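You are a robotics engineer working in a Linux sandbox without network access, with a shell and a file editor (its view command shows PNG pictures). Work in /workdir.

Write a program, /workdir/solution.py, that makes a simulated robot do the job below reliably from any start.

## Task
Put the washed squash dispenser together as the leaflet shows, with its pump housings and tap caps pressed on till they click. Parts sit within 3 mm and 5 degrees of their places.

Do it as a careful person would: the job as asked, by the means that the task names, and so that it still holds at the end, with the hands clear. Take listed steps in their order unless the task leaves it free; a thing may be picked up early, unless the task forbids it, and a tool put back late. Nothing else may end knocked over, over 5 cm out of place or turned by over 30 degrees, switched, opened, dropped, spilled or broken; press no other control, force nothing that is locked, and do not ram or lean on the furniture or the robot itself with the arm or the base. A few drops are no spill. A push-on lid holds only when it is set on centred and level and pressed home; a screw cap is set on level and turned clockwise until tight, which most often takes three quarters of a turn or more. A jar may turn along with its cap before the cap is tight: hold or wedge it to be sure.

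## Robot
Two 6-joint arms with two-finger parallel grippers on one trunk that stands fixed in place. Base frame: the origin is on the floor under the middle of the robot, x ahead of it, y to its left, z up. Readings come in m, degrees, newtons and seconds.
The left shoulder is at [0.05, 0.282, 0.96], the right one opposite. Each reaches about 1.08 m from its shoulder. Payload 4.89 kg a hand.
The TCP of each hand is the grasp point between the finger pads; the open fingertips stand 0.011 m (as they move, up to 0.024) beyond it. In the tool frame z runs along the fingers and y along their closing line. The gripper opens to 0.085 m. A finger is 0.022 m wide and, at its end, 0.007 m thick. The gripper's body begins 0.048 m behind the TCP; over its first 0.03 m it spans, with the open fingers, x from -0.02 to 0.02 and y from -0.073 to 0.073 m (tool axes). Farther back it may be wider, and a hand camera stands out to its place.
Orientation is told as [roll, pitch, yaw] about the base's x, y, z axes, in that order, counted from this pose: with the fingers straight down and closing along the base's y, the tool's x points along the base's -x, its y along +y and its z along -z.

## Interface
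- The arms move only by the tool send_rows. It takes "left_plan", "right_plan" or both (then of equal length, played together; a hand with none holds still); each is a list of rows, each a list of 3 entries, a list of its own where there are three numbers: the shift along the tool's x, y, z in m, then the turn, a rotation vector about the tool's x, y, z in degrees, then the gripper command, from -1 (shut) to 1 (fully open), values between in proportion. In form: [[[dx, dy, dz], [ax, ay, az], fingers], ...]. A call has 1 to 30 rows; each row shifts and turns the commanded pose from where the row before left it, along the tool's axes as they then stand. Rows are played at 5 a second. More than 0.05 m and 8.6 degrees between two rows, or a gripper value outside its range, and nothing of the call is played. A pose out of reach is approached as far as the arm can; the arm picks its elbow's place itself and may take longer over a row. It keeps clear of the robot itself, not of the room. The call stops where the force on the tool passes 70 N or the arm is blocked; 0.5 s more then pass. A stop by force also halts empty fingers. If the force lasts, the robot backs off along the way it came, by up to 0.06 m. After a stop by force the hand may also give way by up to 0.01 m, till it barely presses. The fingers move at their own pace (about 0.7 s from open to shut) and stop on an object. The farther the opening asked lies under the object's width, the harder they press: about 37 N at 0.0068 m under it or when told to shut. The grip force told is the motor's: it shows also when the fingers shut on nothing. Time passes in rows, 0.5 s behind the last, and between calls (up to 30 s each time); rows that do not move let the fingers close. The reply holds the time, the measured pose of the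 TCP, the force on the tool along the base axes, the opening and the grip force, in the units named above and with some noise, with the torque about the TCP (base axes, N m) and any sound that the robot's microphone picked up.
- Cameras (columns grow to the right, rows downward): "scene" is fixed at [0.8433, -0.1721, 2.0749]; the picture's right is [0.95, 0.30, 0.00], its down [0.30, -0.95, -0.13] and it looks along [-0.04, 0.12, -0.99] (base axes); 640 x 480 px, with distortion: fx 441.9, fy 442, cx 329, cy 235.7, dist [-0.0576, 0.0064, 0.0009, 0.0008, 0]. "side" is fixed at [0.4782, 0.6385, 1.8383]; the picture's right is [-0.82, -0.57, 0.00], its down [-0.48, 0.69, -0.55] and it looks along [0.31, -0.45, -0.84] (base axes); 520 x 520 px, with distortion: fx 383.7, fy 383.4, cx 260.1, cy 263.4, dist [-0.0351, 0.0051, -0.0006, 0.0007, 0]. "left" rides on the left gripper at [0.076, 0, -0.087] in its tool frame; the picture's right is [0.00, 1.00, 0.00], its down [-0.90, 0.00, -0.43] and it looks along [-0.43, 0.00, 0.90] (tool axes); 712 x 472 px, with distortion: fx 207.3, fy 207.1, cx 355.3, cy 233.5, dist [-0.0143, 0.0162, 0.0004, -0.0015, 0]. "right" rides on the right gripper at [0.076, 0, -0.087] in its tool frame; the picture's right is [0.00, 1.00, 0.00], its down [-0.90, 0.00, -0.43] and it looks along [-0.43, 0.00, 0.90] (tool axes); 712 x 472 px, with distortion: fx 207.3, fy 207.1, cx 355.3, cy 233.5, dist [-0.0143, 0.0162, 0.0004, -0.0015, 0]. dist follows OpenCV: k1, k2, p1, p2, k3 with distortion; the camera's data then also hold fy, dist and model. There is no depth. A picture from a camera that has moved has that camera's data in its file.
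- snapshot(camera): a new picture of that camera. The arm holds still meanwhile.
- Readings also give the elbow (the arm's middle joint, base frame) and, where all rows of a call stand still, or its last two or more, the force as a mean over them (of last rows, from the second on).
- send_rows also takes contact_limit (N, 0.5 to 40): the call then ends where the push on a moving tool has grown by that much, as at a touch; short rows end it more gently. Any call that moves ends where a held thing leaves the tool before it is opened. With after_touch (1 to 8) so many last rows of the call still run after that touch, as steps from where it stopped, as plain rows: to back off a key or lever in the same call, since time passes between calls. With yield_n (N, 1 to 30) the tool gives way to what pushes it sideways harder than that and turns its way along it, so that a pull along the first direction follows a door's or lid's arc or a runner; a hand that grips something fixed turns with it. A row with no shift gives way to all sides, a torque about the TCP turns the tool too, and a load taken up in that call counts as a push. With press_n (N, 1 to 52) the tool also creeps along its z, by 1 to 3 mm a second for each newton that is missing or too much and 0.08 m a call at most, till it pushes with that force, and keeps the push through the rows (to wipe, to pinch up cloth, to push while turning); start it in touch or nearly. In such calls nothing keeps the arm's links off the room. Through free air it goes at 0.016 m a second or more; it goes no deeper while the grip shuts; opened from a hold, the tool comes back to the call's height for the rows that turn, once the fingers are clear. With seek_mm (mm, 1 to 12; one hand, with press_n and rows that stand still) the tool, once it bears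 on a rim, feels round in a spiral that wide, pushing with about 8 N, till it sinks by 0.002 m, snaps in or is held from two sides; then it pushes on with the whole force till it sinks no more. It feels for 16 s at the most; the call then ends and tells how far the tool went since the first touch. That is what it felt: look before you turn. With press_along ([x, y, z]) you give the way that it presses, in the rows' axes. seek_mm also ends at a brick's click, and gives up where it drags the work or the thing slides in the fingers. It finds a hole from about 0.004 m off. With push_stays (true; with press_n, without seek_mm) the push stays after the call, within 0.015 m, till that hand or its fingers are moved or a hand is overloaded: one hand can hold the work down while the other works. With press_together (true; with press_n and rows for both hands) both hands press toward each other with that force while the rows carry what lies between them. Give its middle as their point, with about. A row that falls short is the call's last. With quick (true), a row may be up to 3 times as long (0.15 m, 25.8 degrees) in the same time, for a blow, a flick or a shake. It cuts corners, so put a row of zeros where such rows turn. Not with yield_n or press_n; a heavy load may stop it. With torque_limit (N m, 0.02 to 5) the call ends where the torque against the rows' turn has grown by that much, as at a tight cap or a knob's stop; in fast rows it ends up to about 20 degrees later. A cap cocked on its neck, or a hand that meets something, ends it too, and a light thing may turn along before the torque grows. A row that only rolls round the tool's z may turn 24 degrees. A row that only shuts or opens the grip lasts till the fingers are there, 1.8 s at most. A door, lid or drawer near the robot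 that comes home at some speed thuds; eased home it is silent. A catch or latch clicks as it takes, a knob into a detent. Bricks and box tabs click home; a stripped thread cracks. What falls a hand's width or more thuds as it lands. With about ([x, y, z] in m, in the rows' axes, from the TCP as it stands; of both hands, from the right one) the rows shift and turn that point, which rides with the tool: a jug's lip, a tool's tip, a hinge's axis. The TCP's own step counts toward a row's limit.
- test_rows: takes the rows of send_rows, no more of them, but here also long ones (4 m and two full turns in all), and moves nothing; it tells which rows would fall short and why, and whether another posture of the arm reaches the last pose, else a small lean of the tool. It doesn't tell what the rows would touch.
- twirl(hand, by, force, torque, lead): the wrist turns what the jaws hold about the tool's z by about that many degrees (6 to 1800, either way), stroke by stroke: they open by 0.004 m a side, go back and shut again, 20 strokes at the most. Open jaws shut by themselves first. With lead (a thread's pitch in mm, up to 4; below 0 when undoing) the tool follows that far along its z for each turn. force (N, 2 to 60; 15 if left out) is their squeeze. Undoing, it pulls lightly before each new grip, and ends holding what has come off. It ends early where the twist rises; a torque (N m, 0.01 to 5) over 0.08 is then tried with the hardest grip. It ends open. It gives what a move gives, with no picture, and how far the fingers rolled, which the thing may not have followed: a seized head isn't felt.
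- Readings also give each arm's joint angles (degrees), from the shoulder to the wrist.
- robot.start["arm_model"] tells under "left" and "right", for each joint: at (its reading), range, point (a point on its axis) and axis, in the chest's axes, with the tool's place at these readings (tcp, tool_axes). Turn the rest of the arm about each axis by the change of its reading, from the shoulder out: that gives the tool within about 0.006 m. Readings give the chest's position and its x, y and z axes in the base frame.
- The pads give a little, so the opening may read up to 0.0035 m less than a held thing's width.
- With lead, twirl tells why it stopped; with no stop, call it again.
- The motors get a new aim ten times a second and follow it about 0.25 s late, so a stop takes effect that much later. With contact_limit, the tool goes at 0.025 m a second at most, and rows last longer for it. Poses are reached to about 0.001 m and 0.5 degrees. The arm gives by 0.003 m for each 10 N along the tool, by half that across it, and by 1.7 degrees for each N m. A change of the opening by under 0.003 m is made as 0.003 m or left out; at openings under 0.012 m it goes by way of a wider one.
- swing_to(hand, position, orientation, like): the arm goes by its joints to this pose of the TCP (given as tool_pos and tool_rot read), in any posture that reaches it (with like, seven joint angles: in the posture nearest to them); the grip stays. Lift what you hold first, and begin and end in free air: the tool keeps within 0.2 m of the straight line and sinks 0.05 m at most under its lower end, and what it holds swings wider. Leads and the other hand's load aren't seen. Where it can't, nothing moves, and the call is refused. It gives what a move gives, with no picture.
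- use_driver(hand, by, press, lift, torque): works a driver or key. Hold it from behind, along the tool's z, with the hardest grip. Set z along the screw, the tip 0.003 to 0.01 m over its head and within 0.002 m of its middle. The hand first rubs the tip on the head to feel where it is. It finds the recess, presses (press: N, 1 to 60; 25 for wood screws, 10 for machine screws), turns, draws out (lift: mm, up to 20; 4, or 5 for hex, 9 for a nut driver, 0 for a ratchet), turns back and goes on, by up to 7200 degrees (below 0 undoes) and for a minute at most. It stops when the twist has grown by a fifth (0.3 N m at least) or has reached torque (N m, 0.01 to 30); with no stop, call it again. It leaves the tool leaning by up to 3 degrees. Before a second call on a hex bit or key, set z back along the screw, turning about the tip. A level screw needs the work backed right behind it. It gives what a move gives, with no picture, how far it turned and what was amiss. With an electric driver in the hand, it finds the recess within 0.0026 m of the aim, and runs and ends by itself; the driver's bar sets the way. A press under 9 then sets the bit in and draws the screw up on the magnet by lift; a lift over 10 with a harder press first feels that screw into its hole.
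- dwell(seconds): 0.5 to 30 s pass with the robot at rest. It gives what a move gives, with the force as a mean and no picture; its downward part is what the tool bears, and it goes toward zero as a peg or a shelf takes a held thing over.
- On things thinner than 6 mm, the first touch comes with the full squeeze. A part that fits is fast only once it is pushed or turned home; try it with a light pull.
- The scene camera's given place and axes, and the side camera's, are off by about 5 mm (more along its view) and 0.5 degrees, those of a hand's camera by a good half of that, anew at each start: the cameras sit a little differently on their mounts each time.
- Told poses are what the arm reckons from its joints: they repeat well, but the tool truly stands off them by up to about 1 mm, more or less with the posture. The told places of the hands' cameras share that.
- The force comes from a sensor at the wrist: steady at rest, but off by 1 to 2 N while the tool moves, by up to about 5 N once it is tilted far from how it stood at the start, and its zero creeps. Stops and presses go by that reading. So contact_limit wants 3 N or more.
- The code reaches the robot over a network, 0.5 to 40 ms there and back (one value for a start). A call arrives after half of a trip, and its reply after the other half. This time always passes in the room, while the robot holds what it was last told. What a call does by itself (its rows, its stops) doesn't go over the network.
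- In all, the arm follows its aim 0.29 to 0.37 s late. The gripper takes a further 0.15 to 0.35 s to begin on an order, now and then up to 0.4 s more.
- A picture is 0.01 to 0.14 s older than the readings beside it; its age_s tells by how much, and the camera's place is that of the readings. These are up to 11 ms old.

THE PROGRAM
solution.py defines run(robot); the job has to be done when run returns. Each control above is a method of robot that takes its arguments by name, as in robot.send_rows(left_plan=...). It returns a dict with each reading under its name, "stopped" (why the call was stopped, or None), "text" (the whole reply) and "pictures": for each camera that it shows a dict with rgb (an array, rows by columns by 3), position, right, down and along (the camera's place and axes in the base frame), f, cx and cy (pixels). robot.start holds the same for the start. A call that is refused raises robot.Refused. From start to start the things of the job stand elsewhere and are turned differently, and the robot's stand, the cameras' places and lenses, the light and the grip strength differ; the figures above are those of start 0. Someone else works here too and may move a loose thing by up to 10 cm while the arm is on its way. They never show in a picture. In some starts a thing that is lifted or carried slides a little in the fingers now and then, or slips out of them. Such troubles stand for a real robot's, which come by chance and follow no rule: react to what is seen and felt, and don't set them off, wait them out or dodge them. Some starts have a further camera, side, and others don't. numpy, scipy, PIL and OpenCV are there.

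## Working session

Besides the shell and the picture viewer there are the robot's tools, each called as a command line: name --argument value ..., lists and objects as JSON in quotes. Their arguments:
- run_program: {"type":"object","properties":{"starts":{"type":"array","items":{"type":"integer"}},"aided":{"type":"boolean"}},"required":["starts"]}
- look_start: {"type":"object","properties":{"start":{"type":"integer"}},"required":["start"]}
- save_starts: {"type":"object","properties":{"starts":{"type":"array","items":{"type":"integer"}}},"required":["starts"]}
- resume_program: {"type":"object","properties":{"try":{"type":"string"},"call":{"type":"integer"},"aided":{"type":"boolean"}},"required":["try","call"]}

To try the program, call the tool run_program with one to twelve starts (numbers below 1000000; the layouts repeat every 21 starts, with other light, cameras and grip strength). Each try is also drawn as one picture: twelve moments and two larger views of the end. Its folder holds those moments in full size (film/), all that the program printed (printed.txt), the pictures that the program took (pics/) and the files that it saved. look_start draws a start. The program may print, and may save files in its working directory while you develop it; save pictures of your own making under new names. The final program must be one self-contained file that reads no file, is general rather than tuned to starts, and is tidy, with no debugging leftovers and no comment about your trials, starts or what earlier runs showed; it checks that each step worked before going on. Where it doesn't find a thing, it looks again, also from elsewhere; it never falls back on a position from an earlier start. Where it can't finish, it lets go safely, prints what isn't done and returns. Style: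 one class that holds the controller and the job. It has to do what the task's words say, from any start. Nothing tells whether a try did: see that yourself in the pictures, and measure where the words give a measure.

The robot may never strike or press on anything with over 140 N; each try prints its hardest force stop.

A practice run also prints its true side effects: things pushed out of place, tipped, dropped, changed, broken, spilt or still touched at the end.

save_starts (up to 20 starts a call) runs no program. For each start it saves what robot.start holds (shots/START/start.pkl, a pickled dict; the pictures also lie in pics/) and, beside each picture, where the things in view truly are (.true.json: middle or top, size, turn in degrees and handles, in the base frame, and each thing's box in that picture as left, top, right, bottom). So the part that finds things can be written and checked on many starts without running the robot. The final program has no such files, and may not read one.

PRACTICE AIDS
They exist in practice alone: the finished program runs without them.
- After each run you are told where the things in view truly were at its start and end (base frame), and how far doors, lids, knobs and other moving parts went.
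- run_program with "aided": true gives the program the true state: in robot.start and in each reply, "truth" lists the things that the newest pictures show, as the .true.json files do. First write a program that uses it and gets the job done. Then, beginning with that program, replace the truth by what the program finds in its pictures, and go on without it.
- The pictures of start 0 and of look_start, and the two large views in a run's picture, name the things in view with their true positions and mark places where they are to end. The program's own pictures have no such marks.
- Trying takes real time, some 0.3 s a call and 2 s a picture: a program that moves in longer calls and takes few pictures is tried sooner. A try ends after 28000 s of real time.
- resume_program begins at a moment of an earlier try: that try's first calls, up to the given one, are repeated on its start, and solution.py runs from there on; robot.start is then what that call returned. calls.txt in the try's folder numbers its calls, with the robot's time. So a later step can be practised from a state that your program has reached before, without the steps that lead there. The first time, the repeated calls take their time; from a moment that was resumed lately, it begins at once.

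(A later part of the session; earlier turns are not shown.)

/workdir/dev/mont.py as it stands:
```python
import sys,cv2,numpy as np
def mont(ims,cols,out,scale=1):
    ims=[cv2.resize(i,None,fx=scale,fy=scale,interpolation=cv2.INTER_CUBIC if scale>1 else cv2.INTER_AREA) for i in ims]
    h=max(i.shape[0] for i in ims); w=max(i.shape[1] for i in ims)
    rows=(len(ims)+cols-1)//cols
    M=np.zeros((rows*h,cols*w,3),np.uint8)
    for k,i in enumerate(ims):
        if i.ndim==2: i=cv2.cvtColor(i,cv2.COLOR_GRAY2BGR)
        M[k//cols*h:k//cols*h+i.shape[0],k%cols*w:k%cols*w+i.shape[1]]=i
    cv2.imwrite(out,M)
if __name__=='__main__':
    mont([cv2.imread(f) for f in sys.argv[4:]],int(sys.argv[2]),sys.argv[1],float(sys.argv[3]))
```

```bash
cd /workdir/runs/004_start0; grep name printed.txt; grep far printed.txt; cd pics; ls *left.png *right.png | tr '\n' ' '; cat > ../../../dev/crop.py <<'E'
import sys,cv2
sys.path.insert(0,'/workdir/dev')
from mont import mont
ims=[]
for f in sys.argv[4:]:
    i=cv2.imread(f)[0:340,106:606][::-1,::-1].copy()
    cv2.putText(i,f.split('/')[-1][:-4],(3,12),0,0.4,(0,255,255),1); ims.append(i)
mont(ims,int(sys.argv[2]),sys.argv[1],float(sys.argv[3]))
E
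python3 ../../../dev/crop.py /tmp/m.png 2 2 $(ls *left.png | sed -n '2,7p');python3 ../../../dev/crop.py /tmp/m2.png 2 2 $(ls *left.png | sed -n '8,13p')
```

```text
{'name': 'drip pan', 'centre': [0.697, 0.001, 0.751], 'size': [0.21, 0.056, 0.022], 'yaw': -89.0, 'tilt': 0, 'foot_top_z': [0.74, 0.762]}
{'name': 'drip grid', 'centre': [0.697, 0.286, 0.755], 'size': [0.201, 0.047, 0.031], 'yaw': -88.0, 'tilt': 0, 'foot_top_z': [0.74, 0.771]}
{'name': 'bowl seal', 'centre': [0.74, 0.447, 0.745], 'size': [0.058, 0.058, 0.01], 'yaw': 0.0, 'tilt': 0, 'foot_top_z': [0.74, 0.75]}
{'name': 'pump bush', 'centre': [0.749, -0.093, 0.747], 'size': [0.012, 0.012, 0.014], 'yaw': -74.0, 'tilt': 0, 'foot_top_z': [0.74, 0.754]}
{'name': 'impeller', 'centre': [0.78, -0.327, 0.746], 'size': [0.036, 0.034, 0.012], 'yaw': -125.0, 'tilt': 0, 'foot_top_z': [0.74, 0.752]}
{'name': 'spray tube', 'centre': [0.69, -0.357, 0.777], 'size': [0.012, 0.012, 0.064], 'yaw': -67.0, 'tilt': 0, 'foot_top_z': [0.745, 0.809]}
{'name': 'dispenser bowl', 'centre': [0.983, 0.233, 0.808], 'size': [0.114, 0.19, 0.135], 'yaw': -81.0, 'tilt': 0, 'foot_top_z': [0.74, 0.875]}
{'name': 'tap piston', 'centre': [0.655, -0.233, 0.762], 'size': [0.014, 0.014, 0.045], 'yaw': -1.0, 'tilt': 0, 'foot_top_z': [0.74, 0.785]}
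{'name': 'bowl lid', 'centre': [0.95, 0.413, 0.755], 'size': [0.118, 0.144, 0.03], 'yaw': -146.0, 'tilt': 0, 'foot_top_z': [0.74, 0.77]}
{'name': 'pump housing', 'centre': [0.823, 0.25, 0.76], 'size': [0.052, 0.052, 0.041], 'yaw': -79.0, 'tilt': 0, 'foot_top_z': [0.74, 0.781]}
000_left.png 000_right.png 003_left.png 006_left.png 008_left.png 010_left.png 012_left.png 015_left.png 017_left.png 019_left.png 022_left.png 024_left.png 026_left.png 028_left.png 031_left.png 033_left.png 035_left.png 037_left.png 040_left.png 042_left.png 044_left.png 048_right.png 050_right.png 053_right.png 055_right.png 057_right.png 059_right.png 062_right.png 064_right.png 066_right.png 069_right.png 071_right.png 
```

View /tmp/m.png

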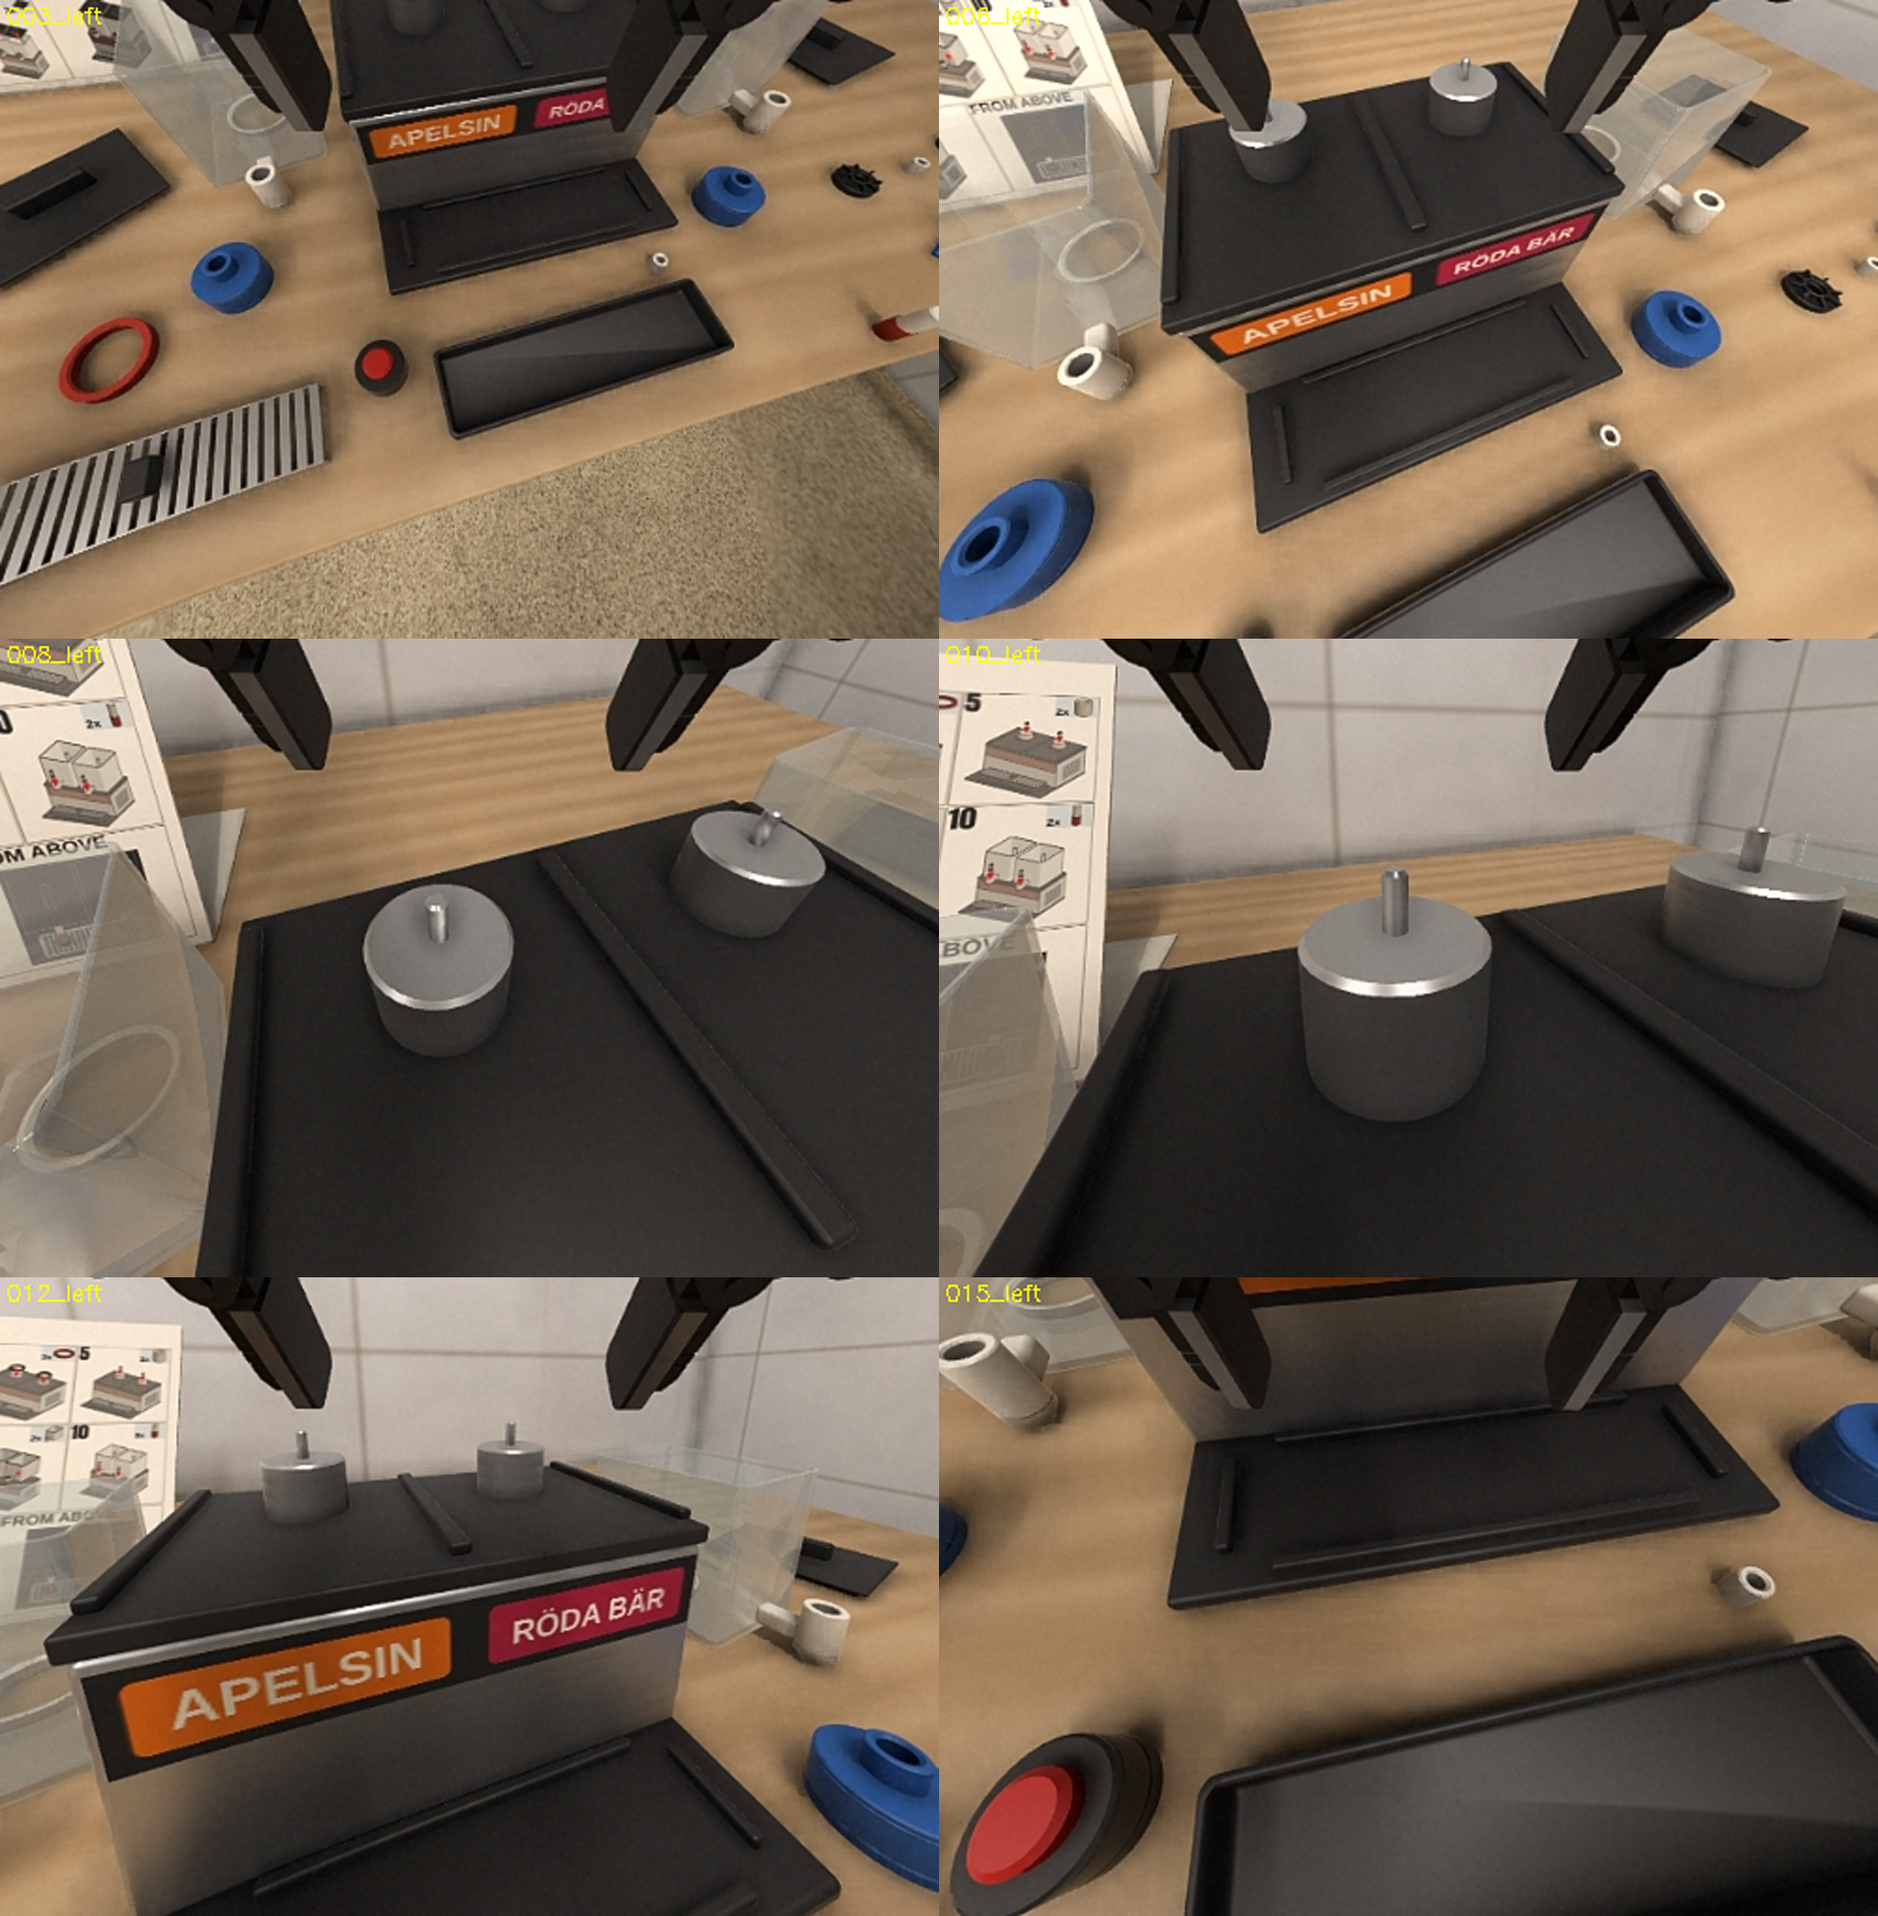

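View /tmp/m2.png

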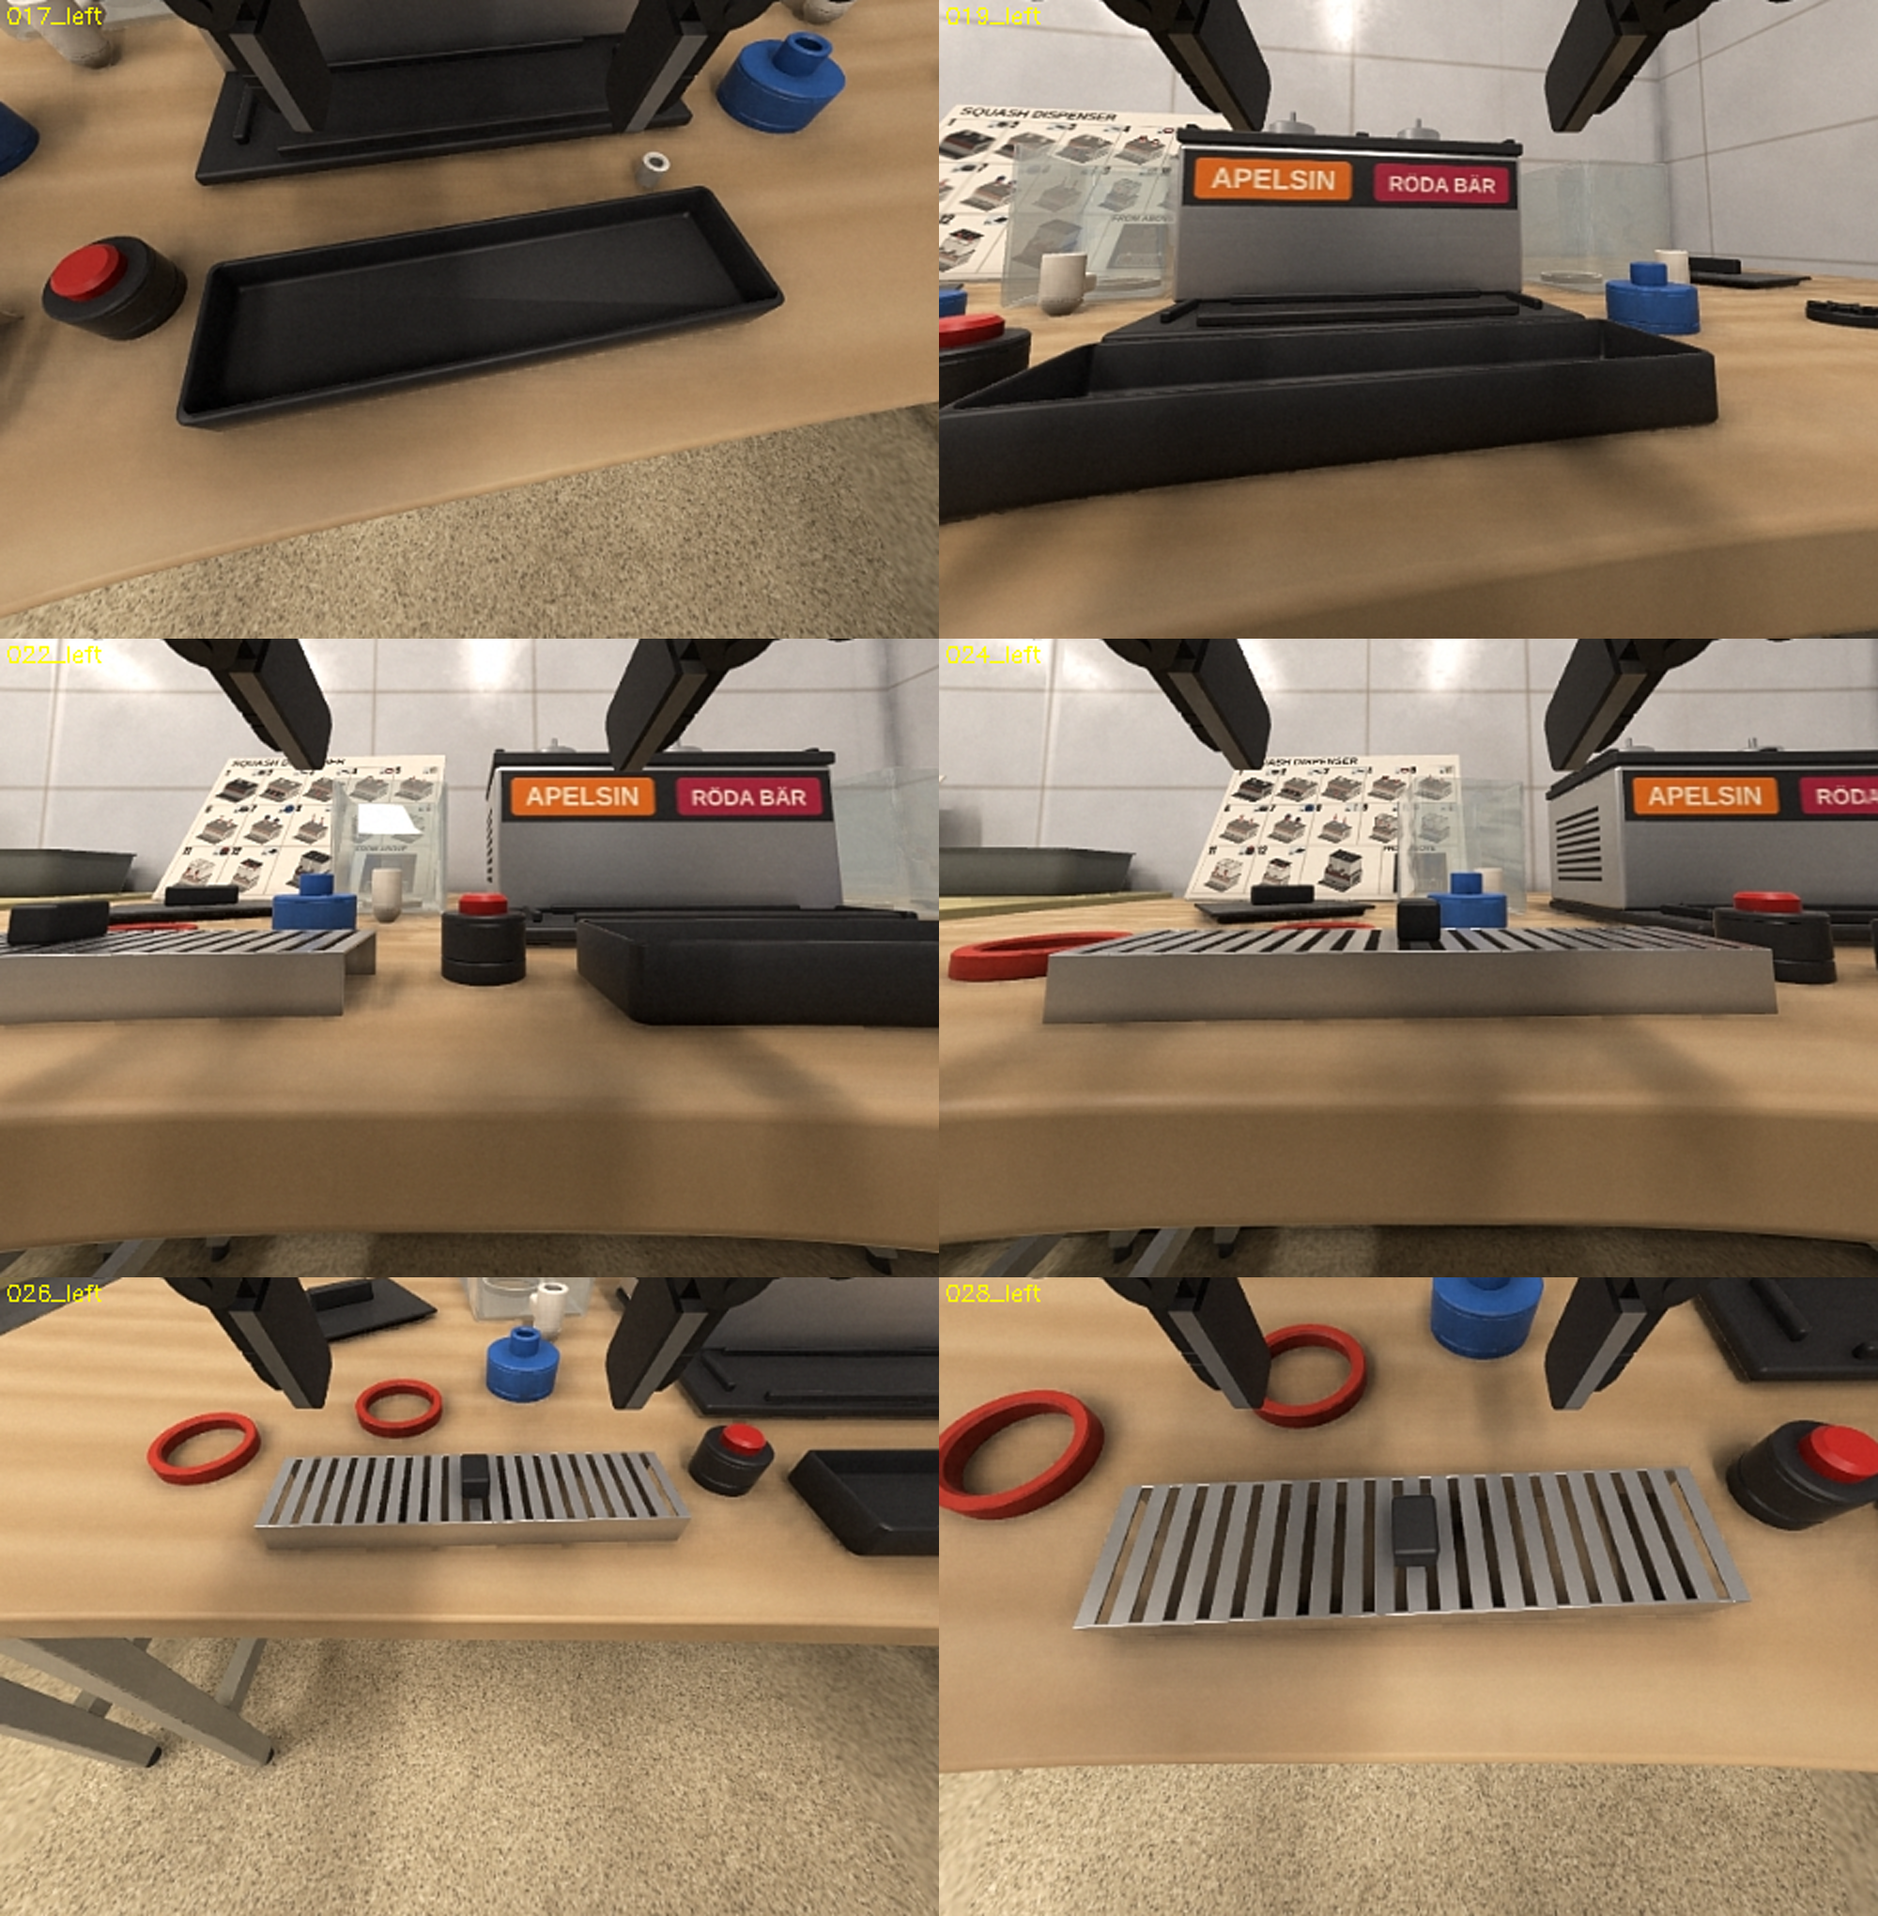

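```bash
cd /workdir/runs/004_start0/pics; python3 ../../../dev/crop.py /tmp/m.png 2 1.8 $(ls *left.png | sed -n '14,20p' | grep -v 031);python3 ../../../dev/crop.py /tmp/m2.png 2 1.8 050_right.png 053_right.png 059_right.png 062_right.png 066_right.png 071_right.png
```

```text
(no output)
```

View /tmp/m.png

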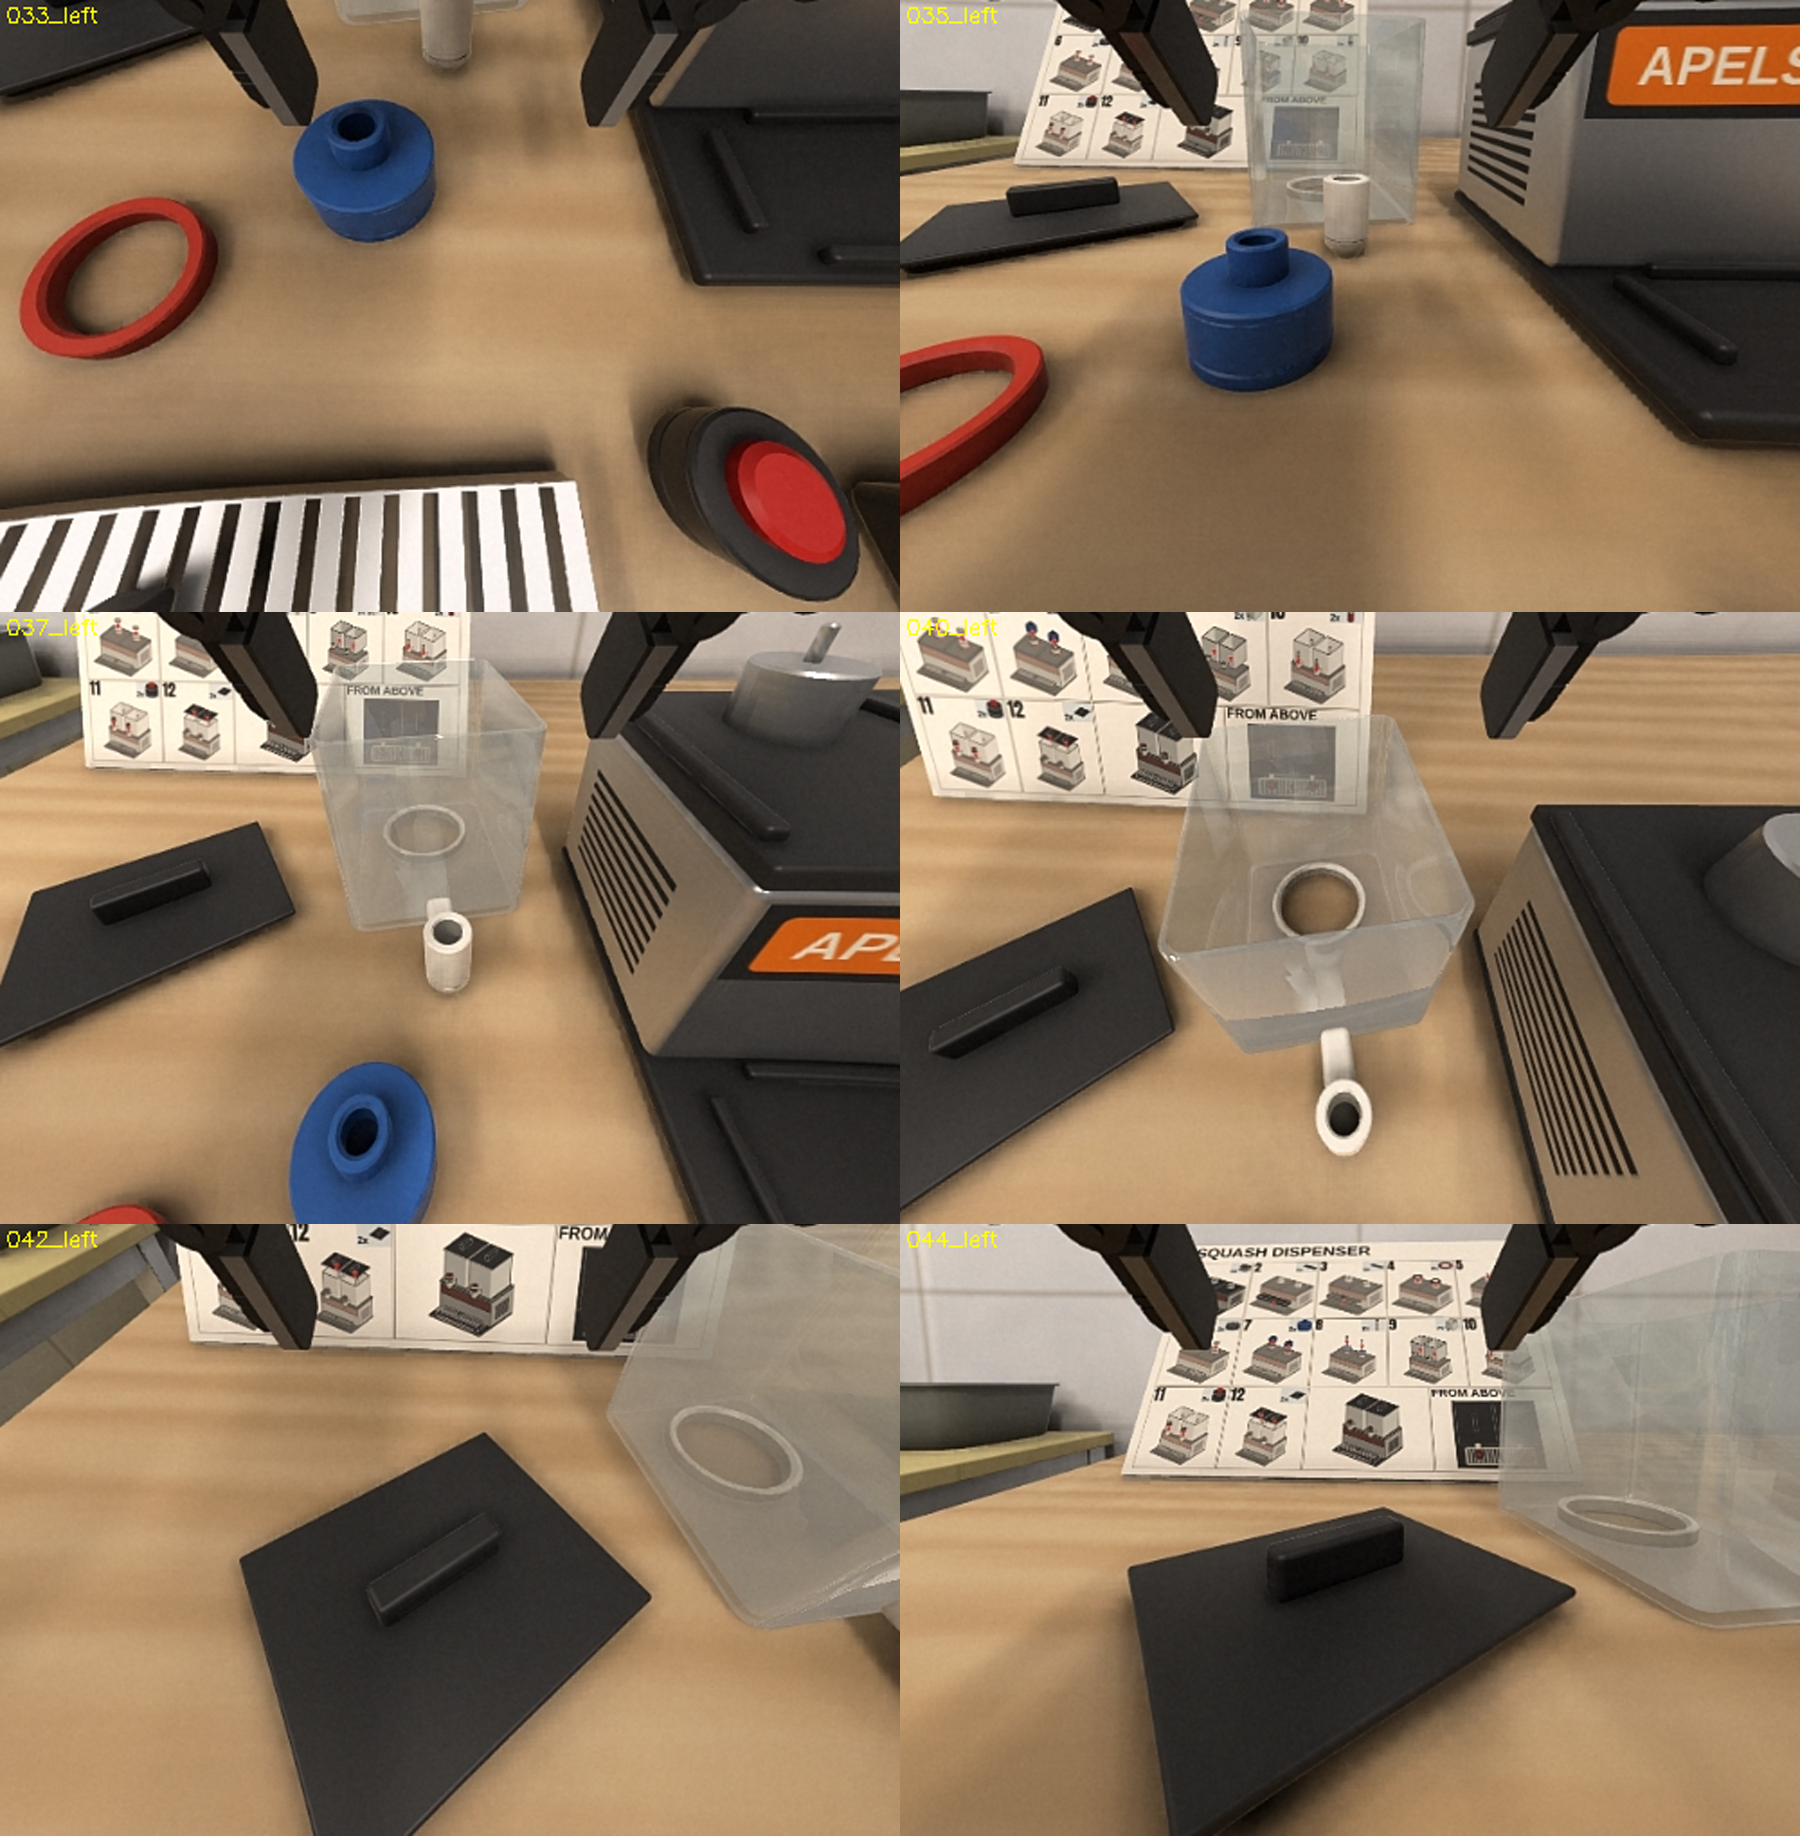

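View /tmp/m2.png

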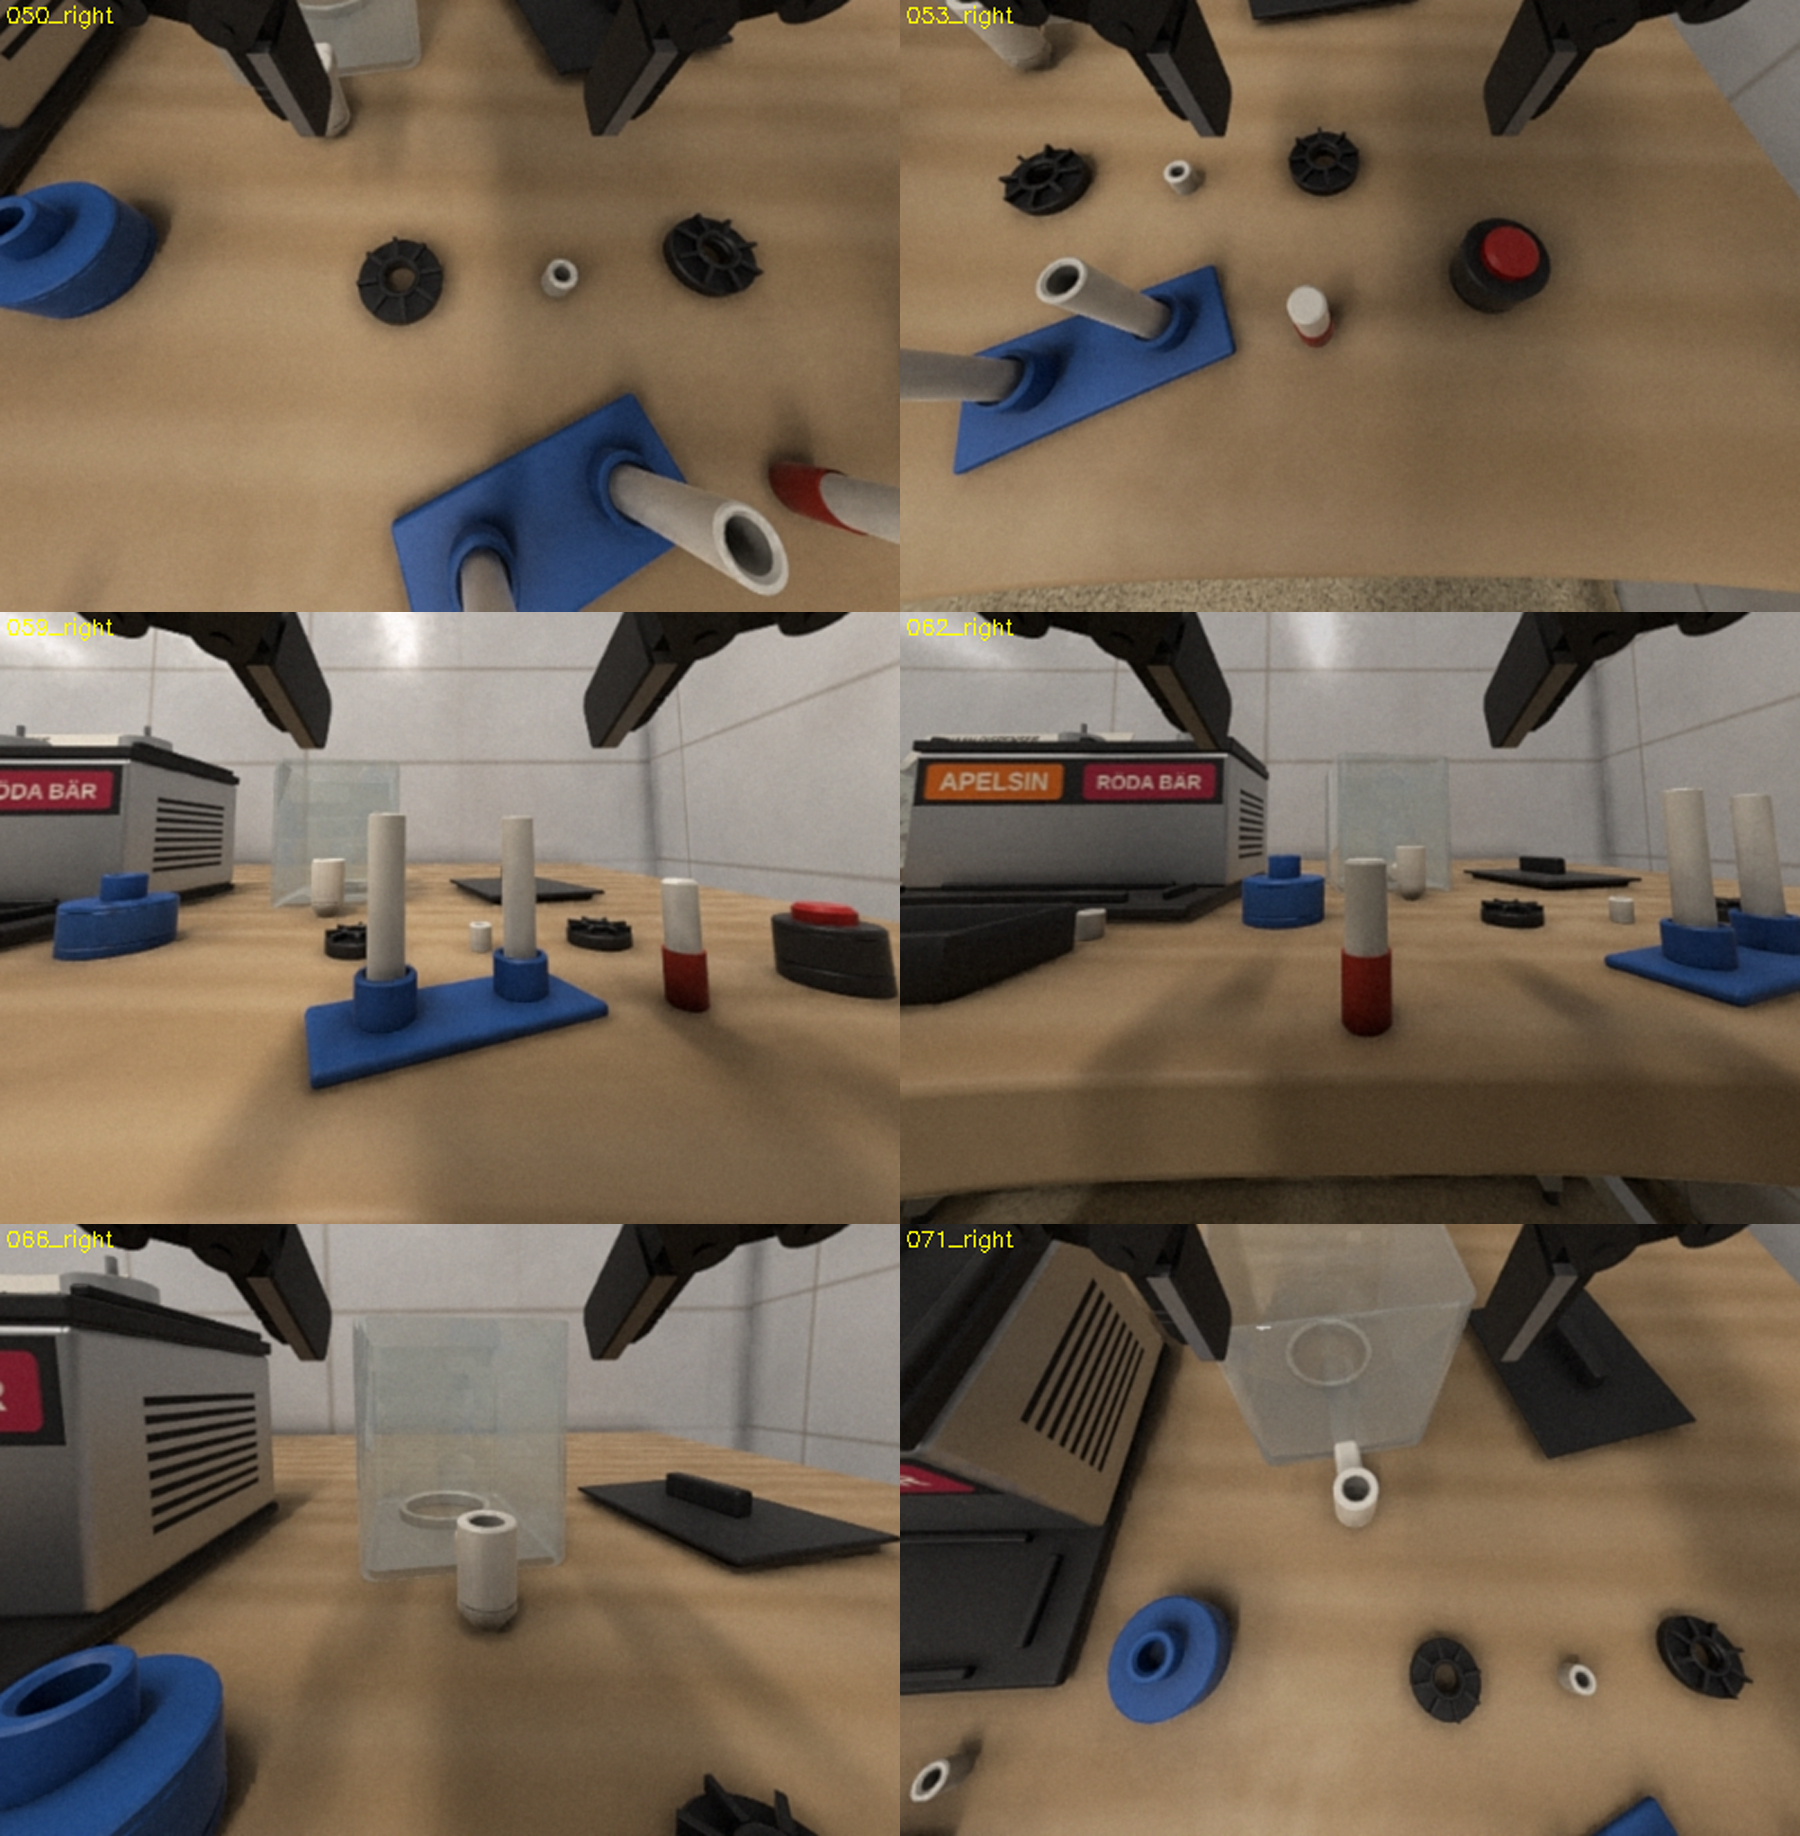

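```bash
cd /workdir/runs/004_start0; ls film; python3 ../../dev/mont.py /tmp/m.png 3 0.9 ../../shots/{0,14,6}/pics/000_scene.png ../../shots/{0,14,6}/pics/000_side.png; ls -la film | head -5
```

```text
00_0s.png
01_5s.png
02_12s.png
03_17s.png
04_23s.png
05_29s.png
06_29s.png
07_34s.png
08_41s.png
09_48s.png
10_54s.png
11_58s.png
total 3192
drwxr-xr-x 2 agent agent   4096 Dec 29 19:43 .
drwxr-xr-x 4 agent agent   4096 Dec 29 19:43 ..
-rw-r--r-- 1 agent agent 287160 Jan  1  1970 00_0s.png
-rw-r--r-- 1 agent agent 267281 Jan  1  1970 01_5s.png
```

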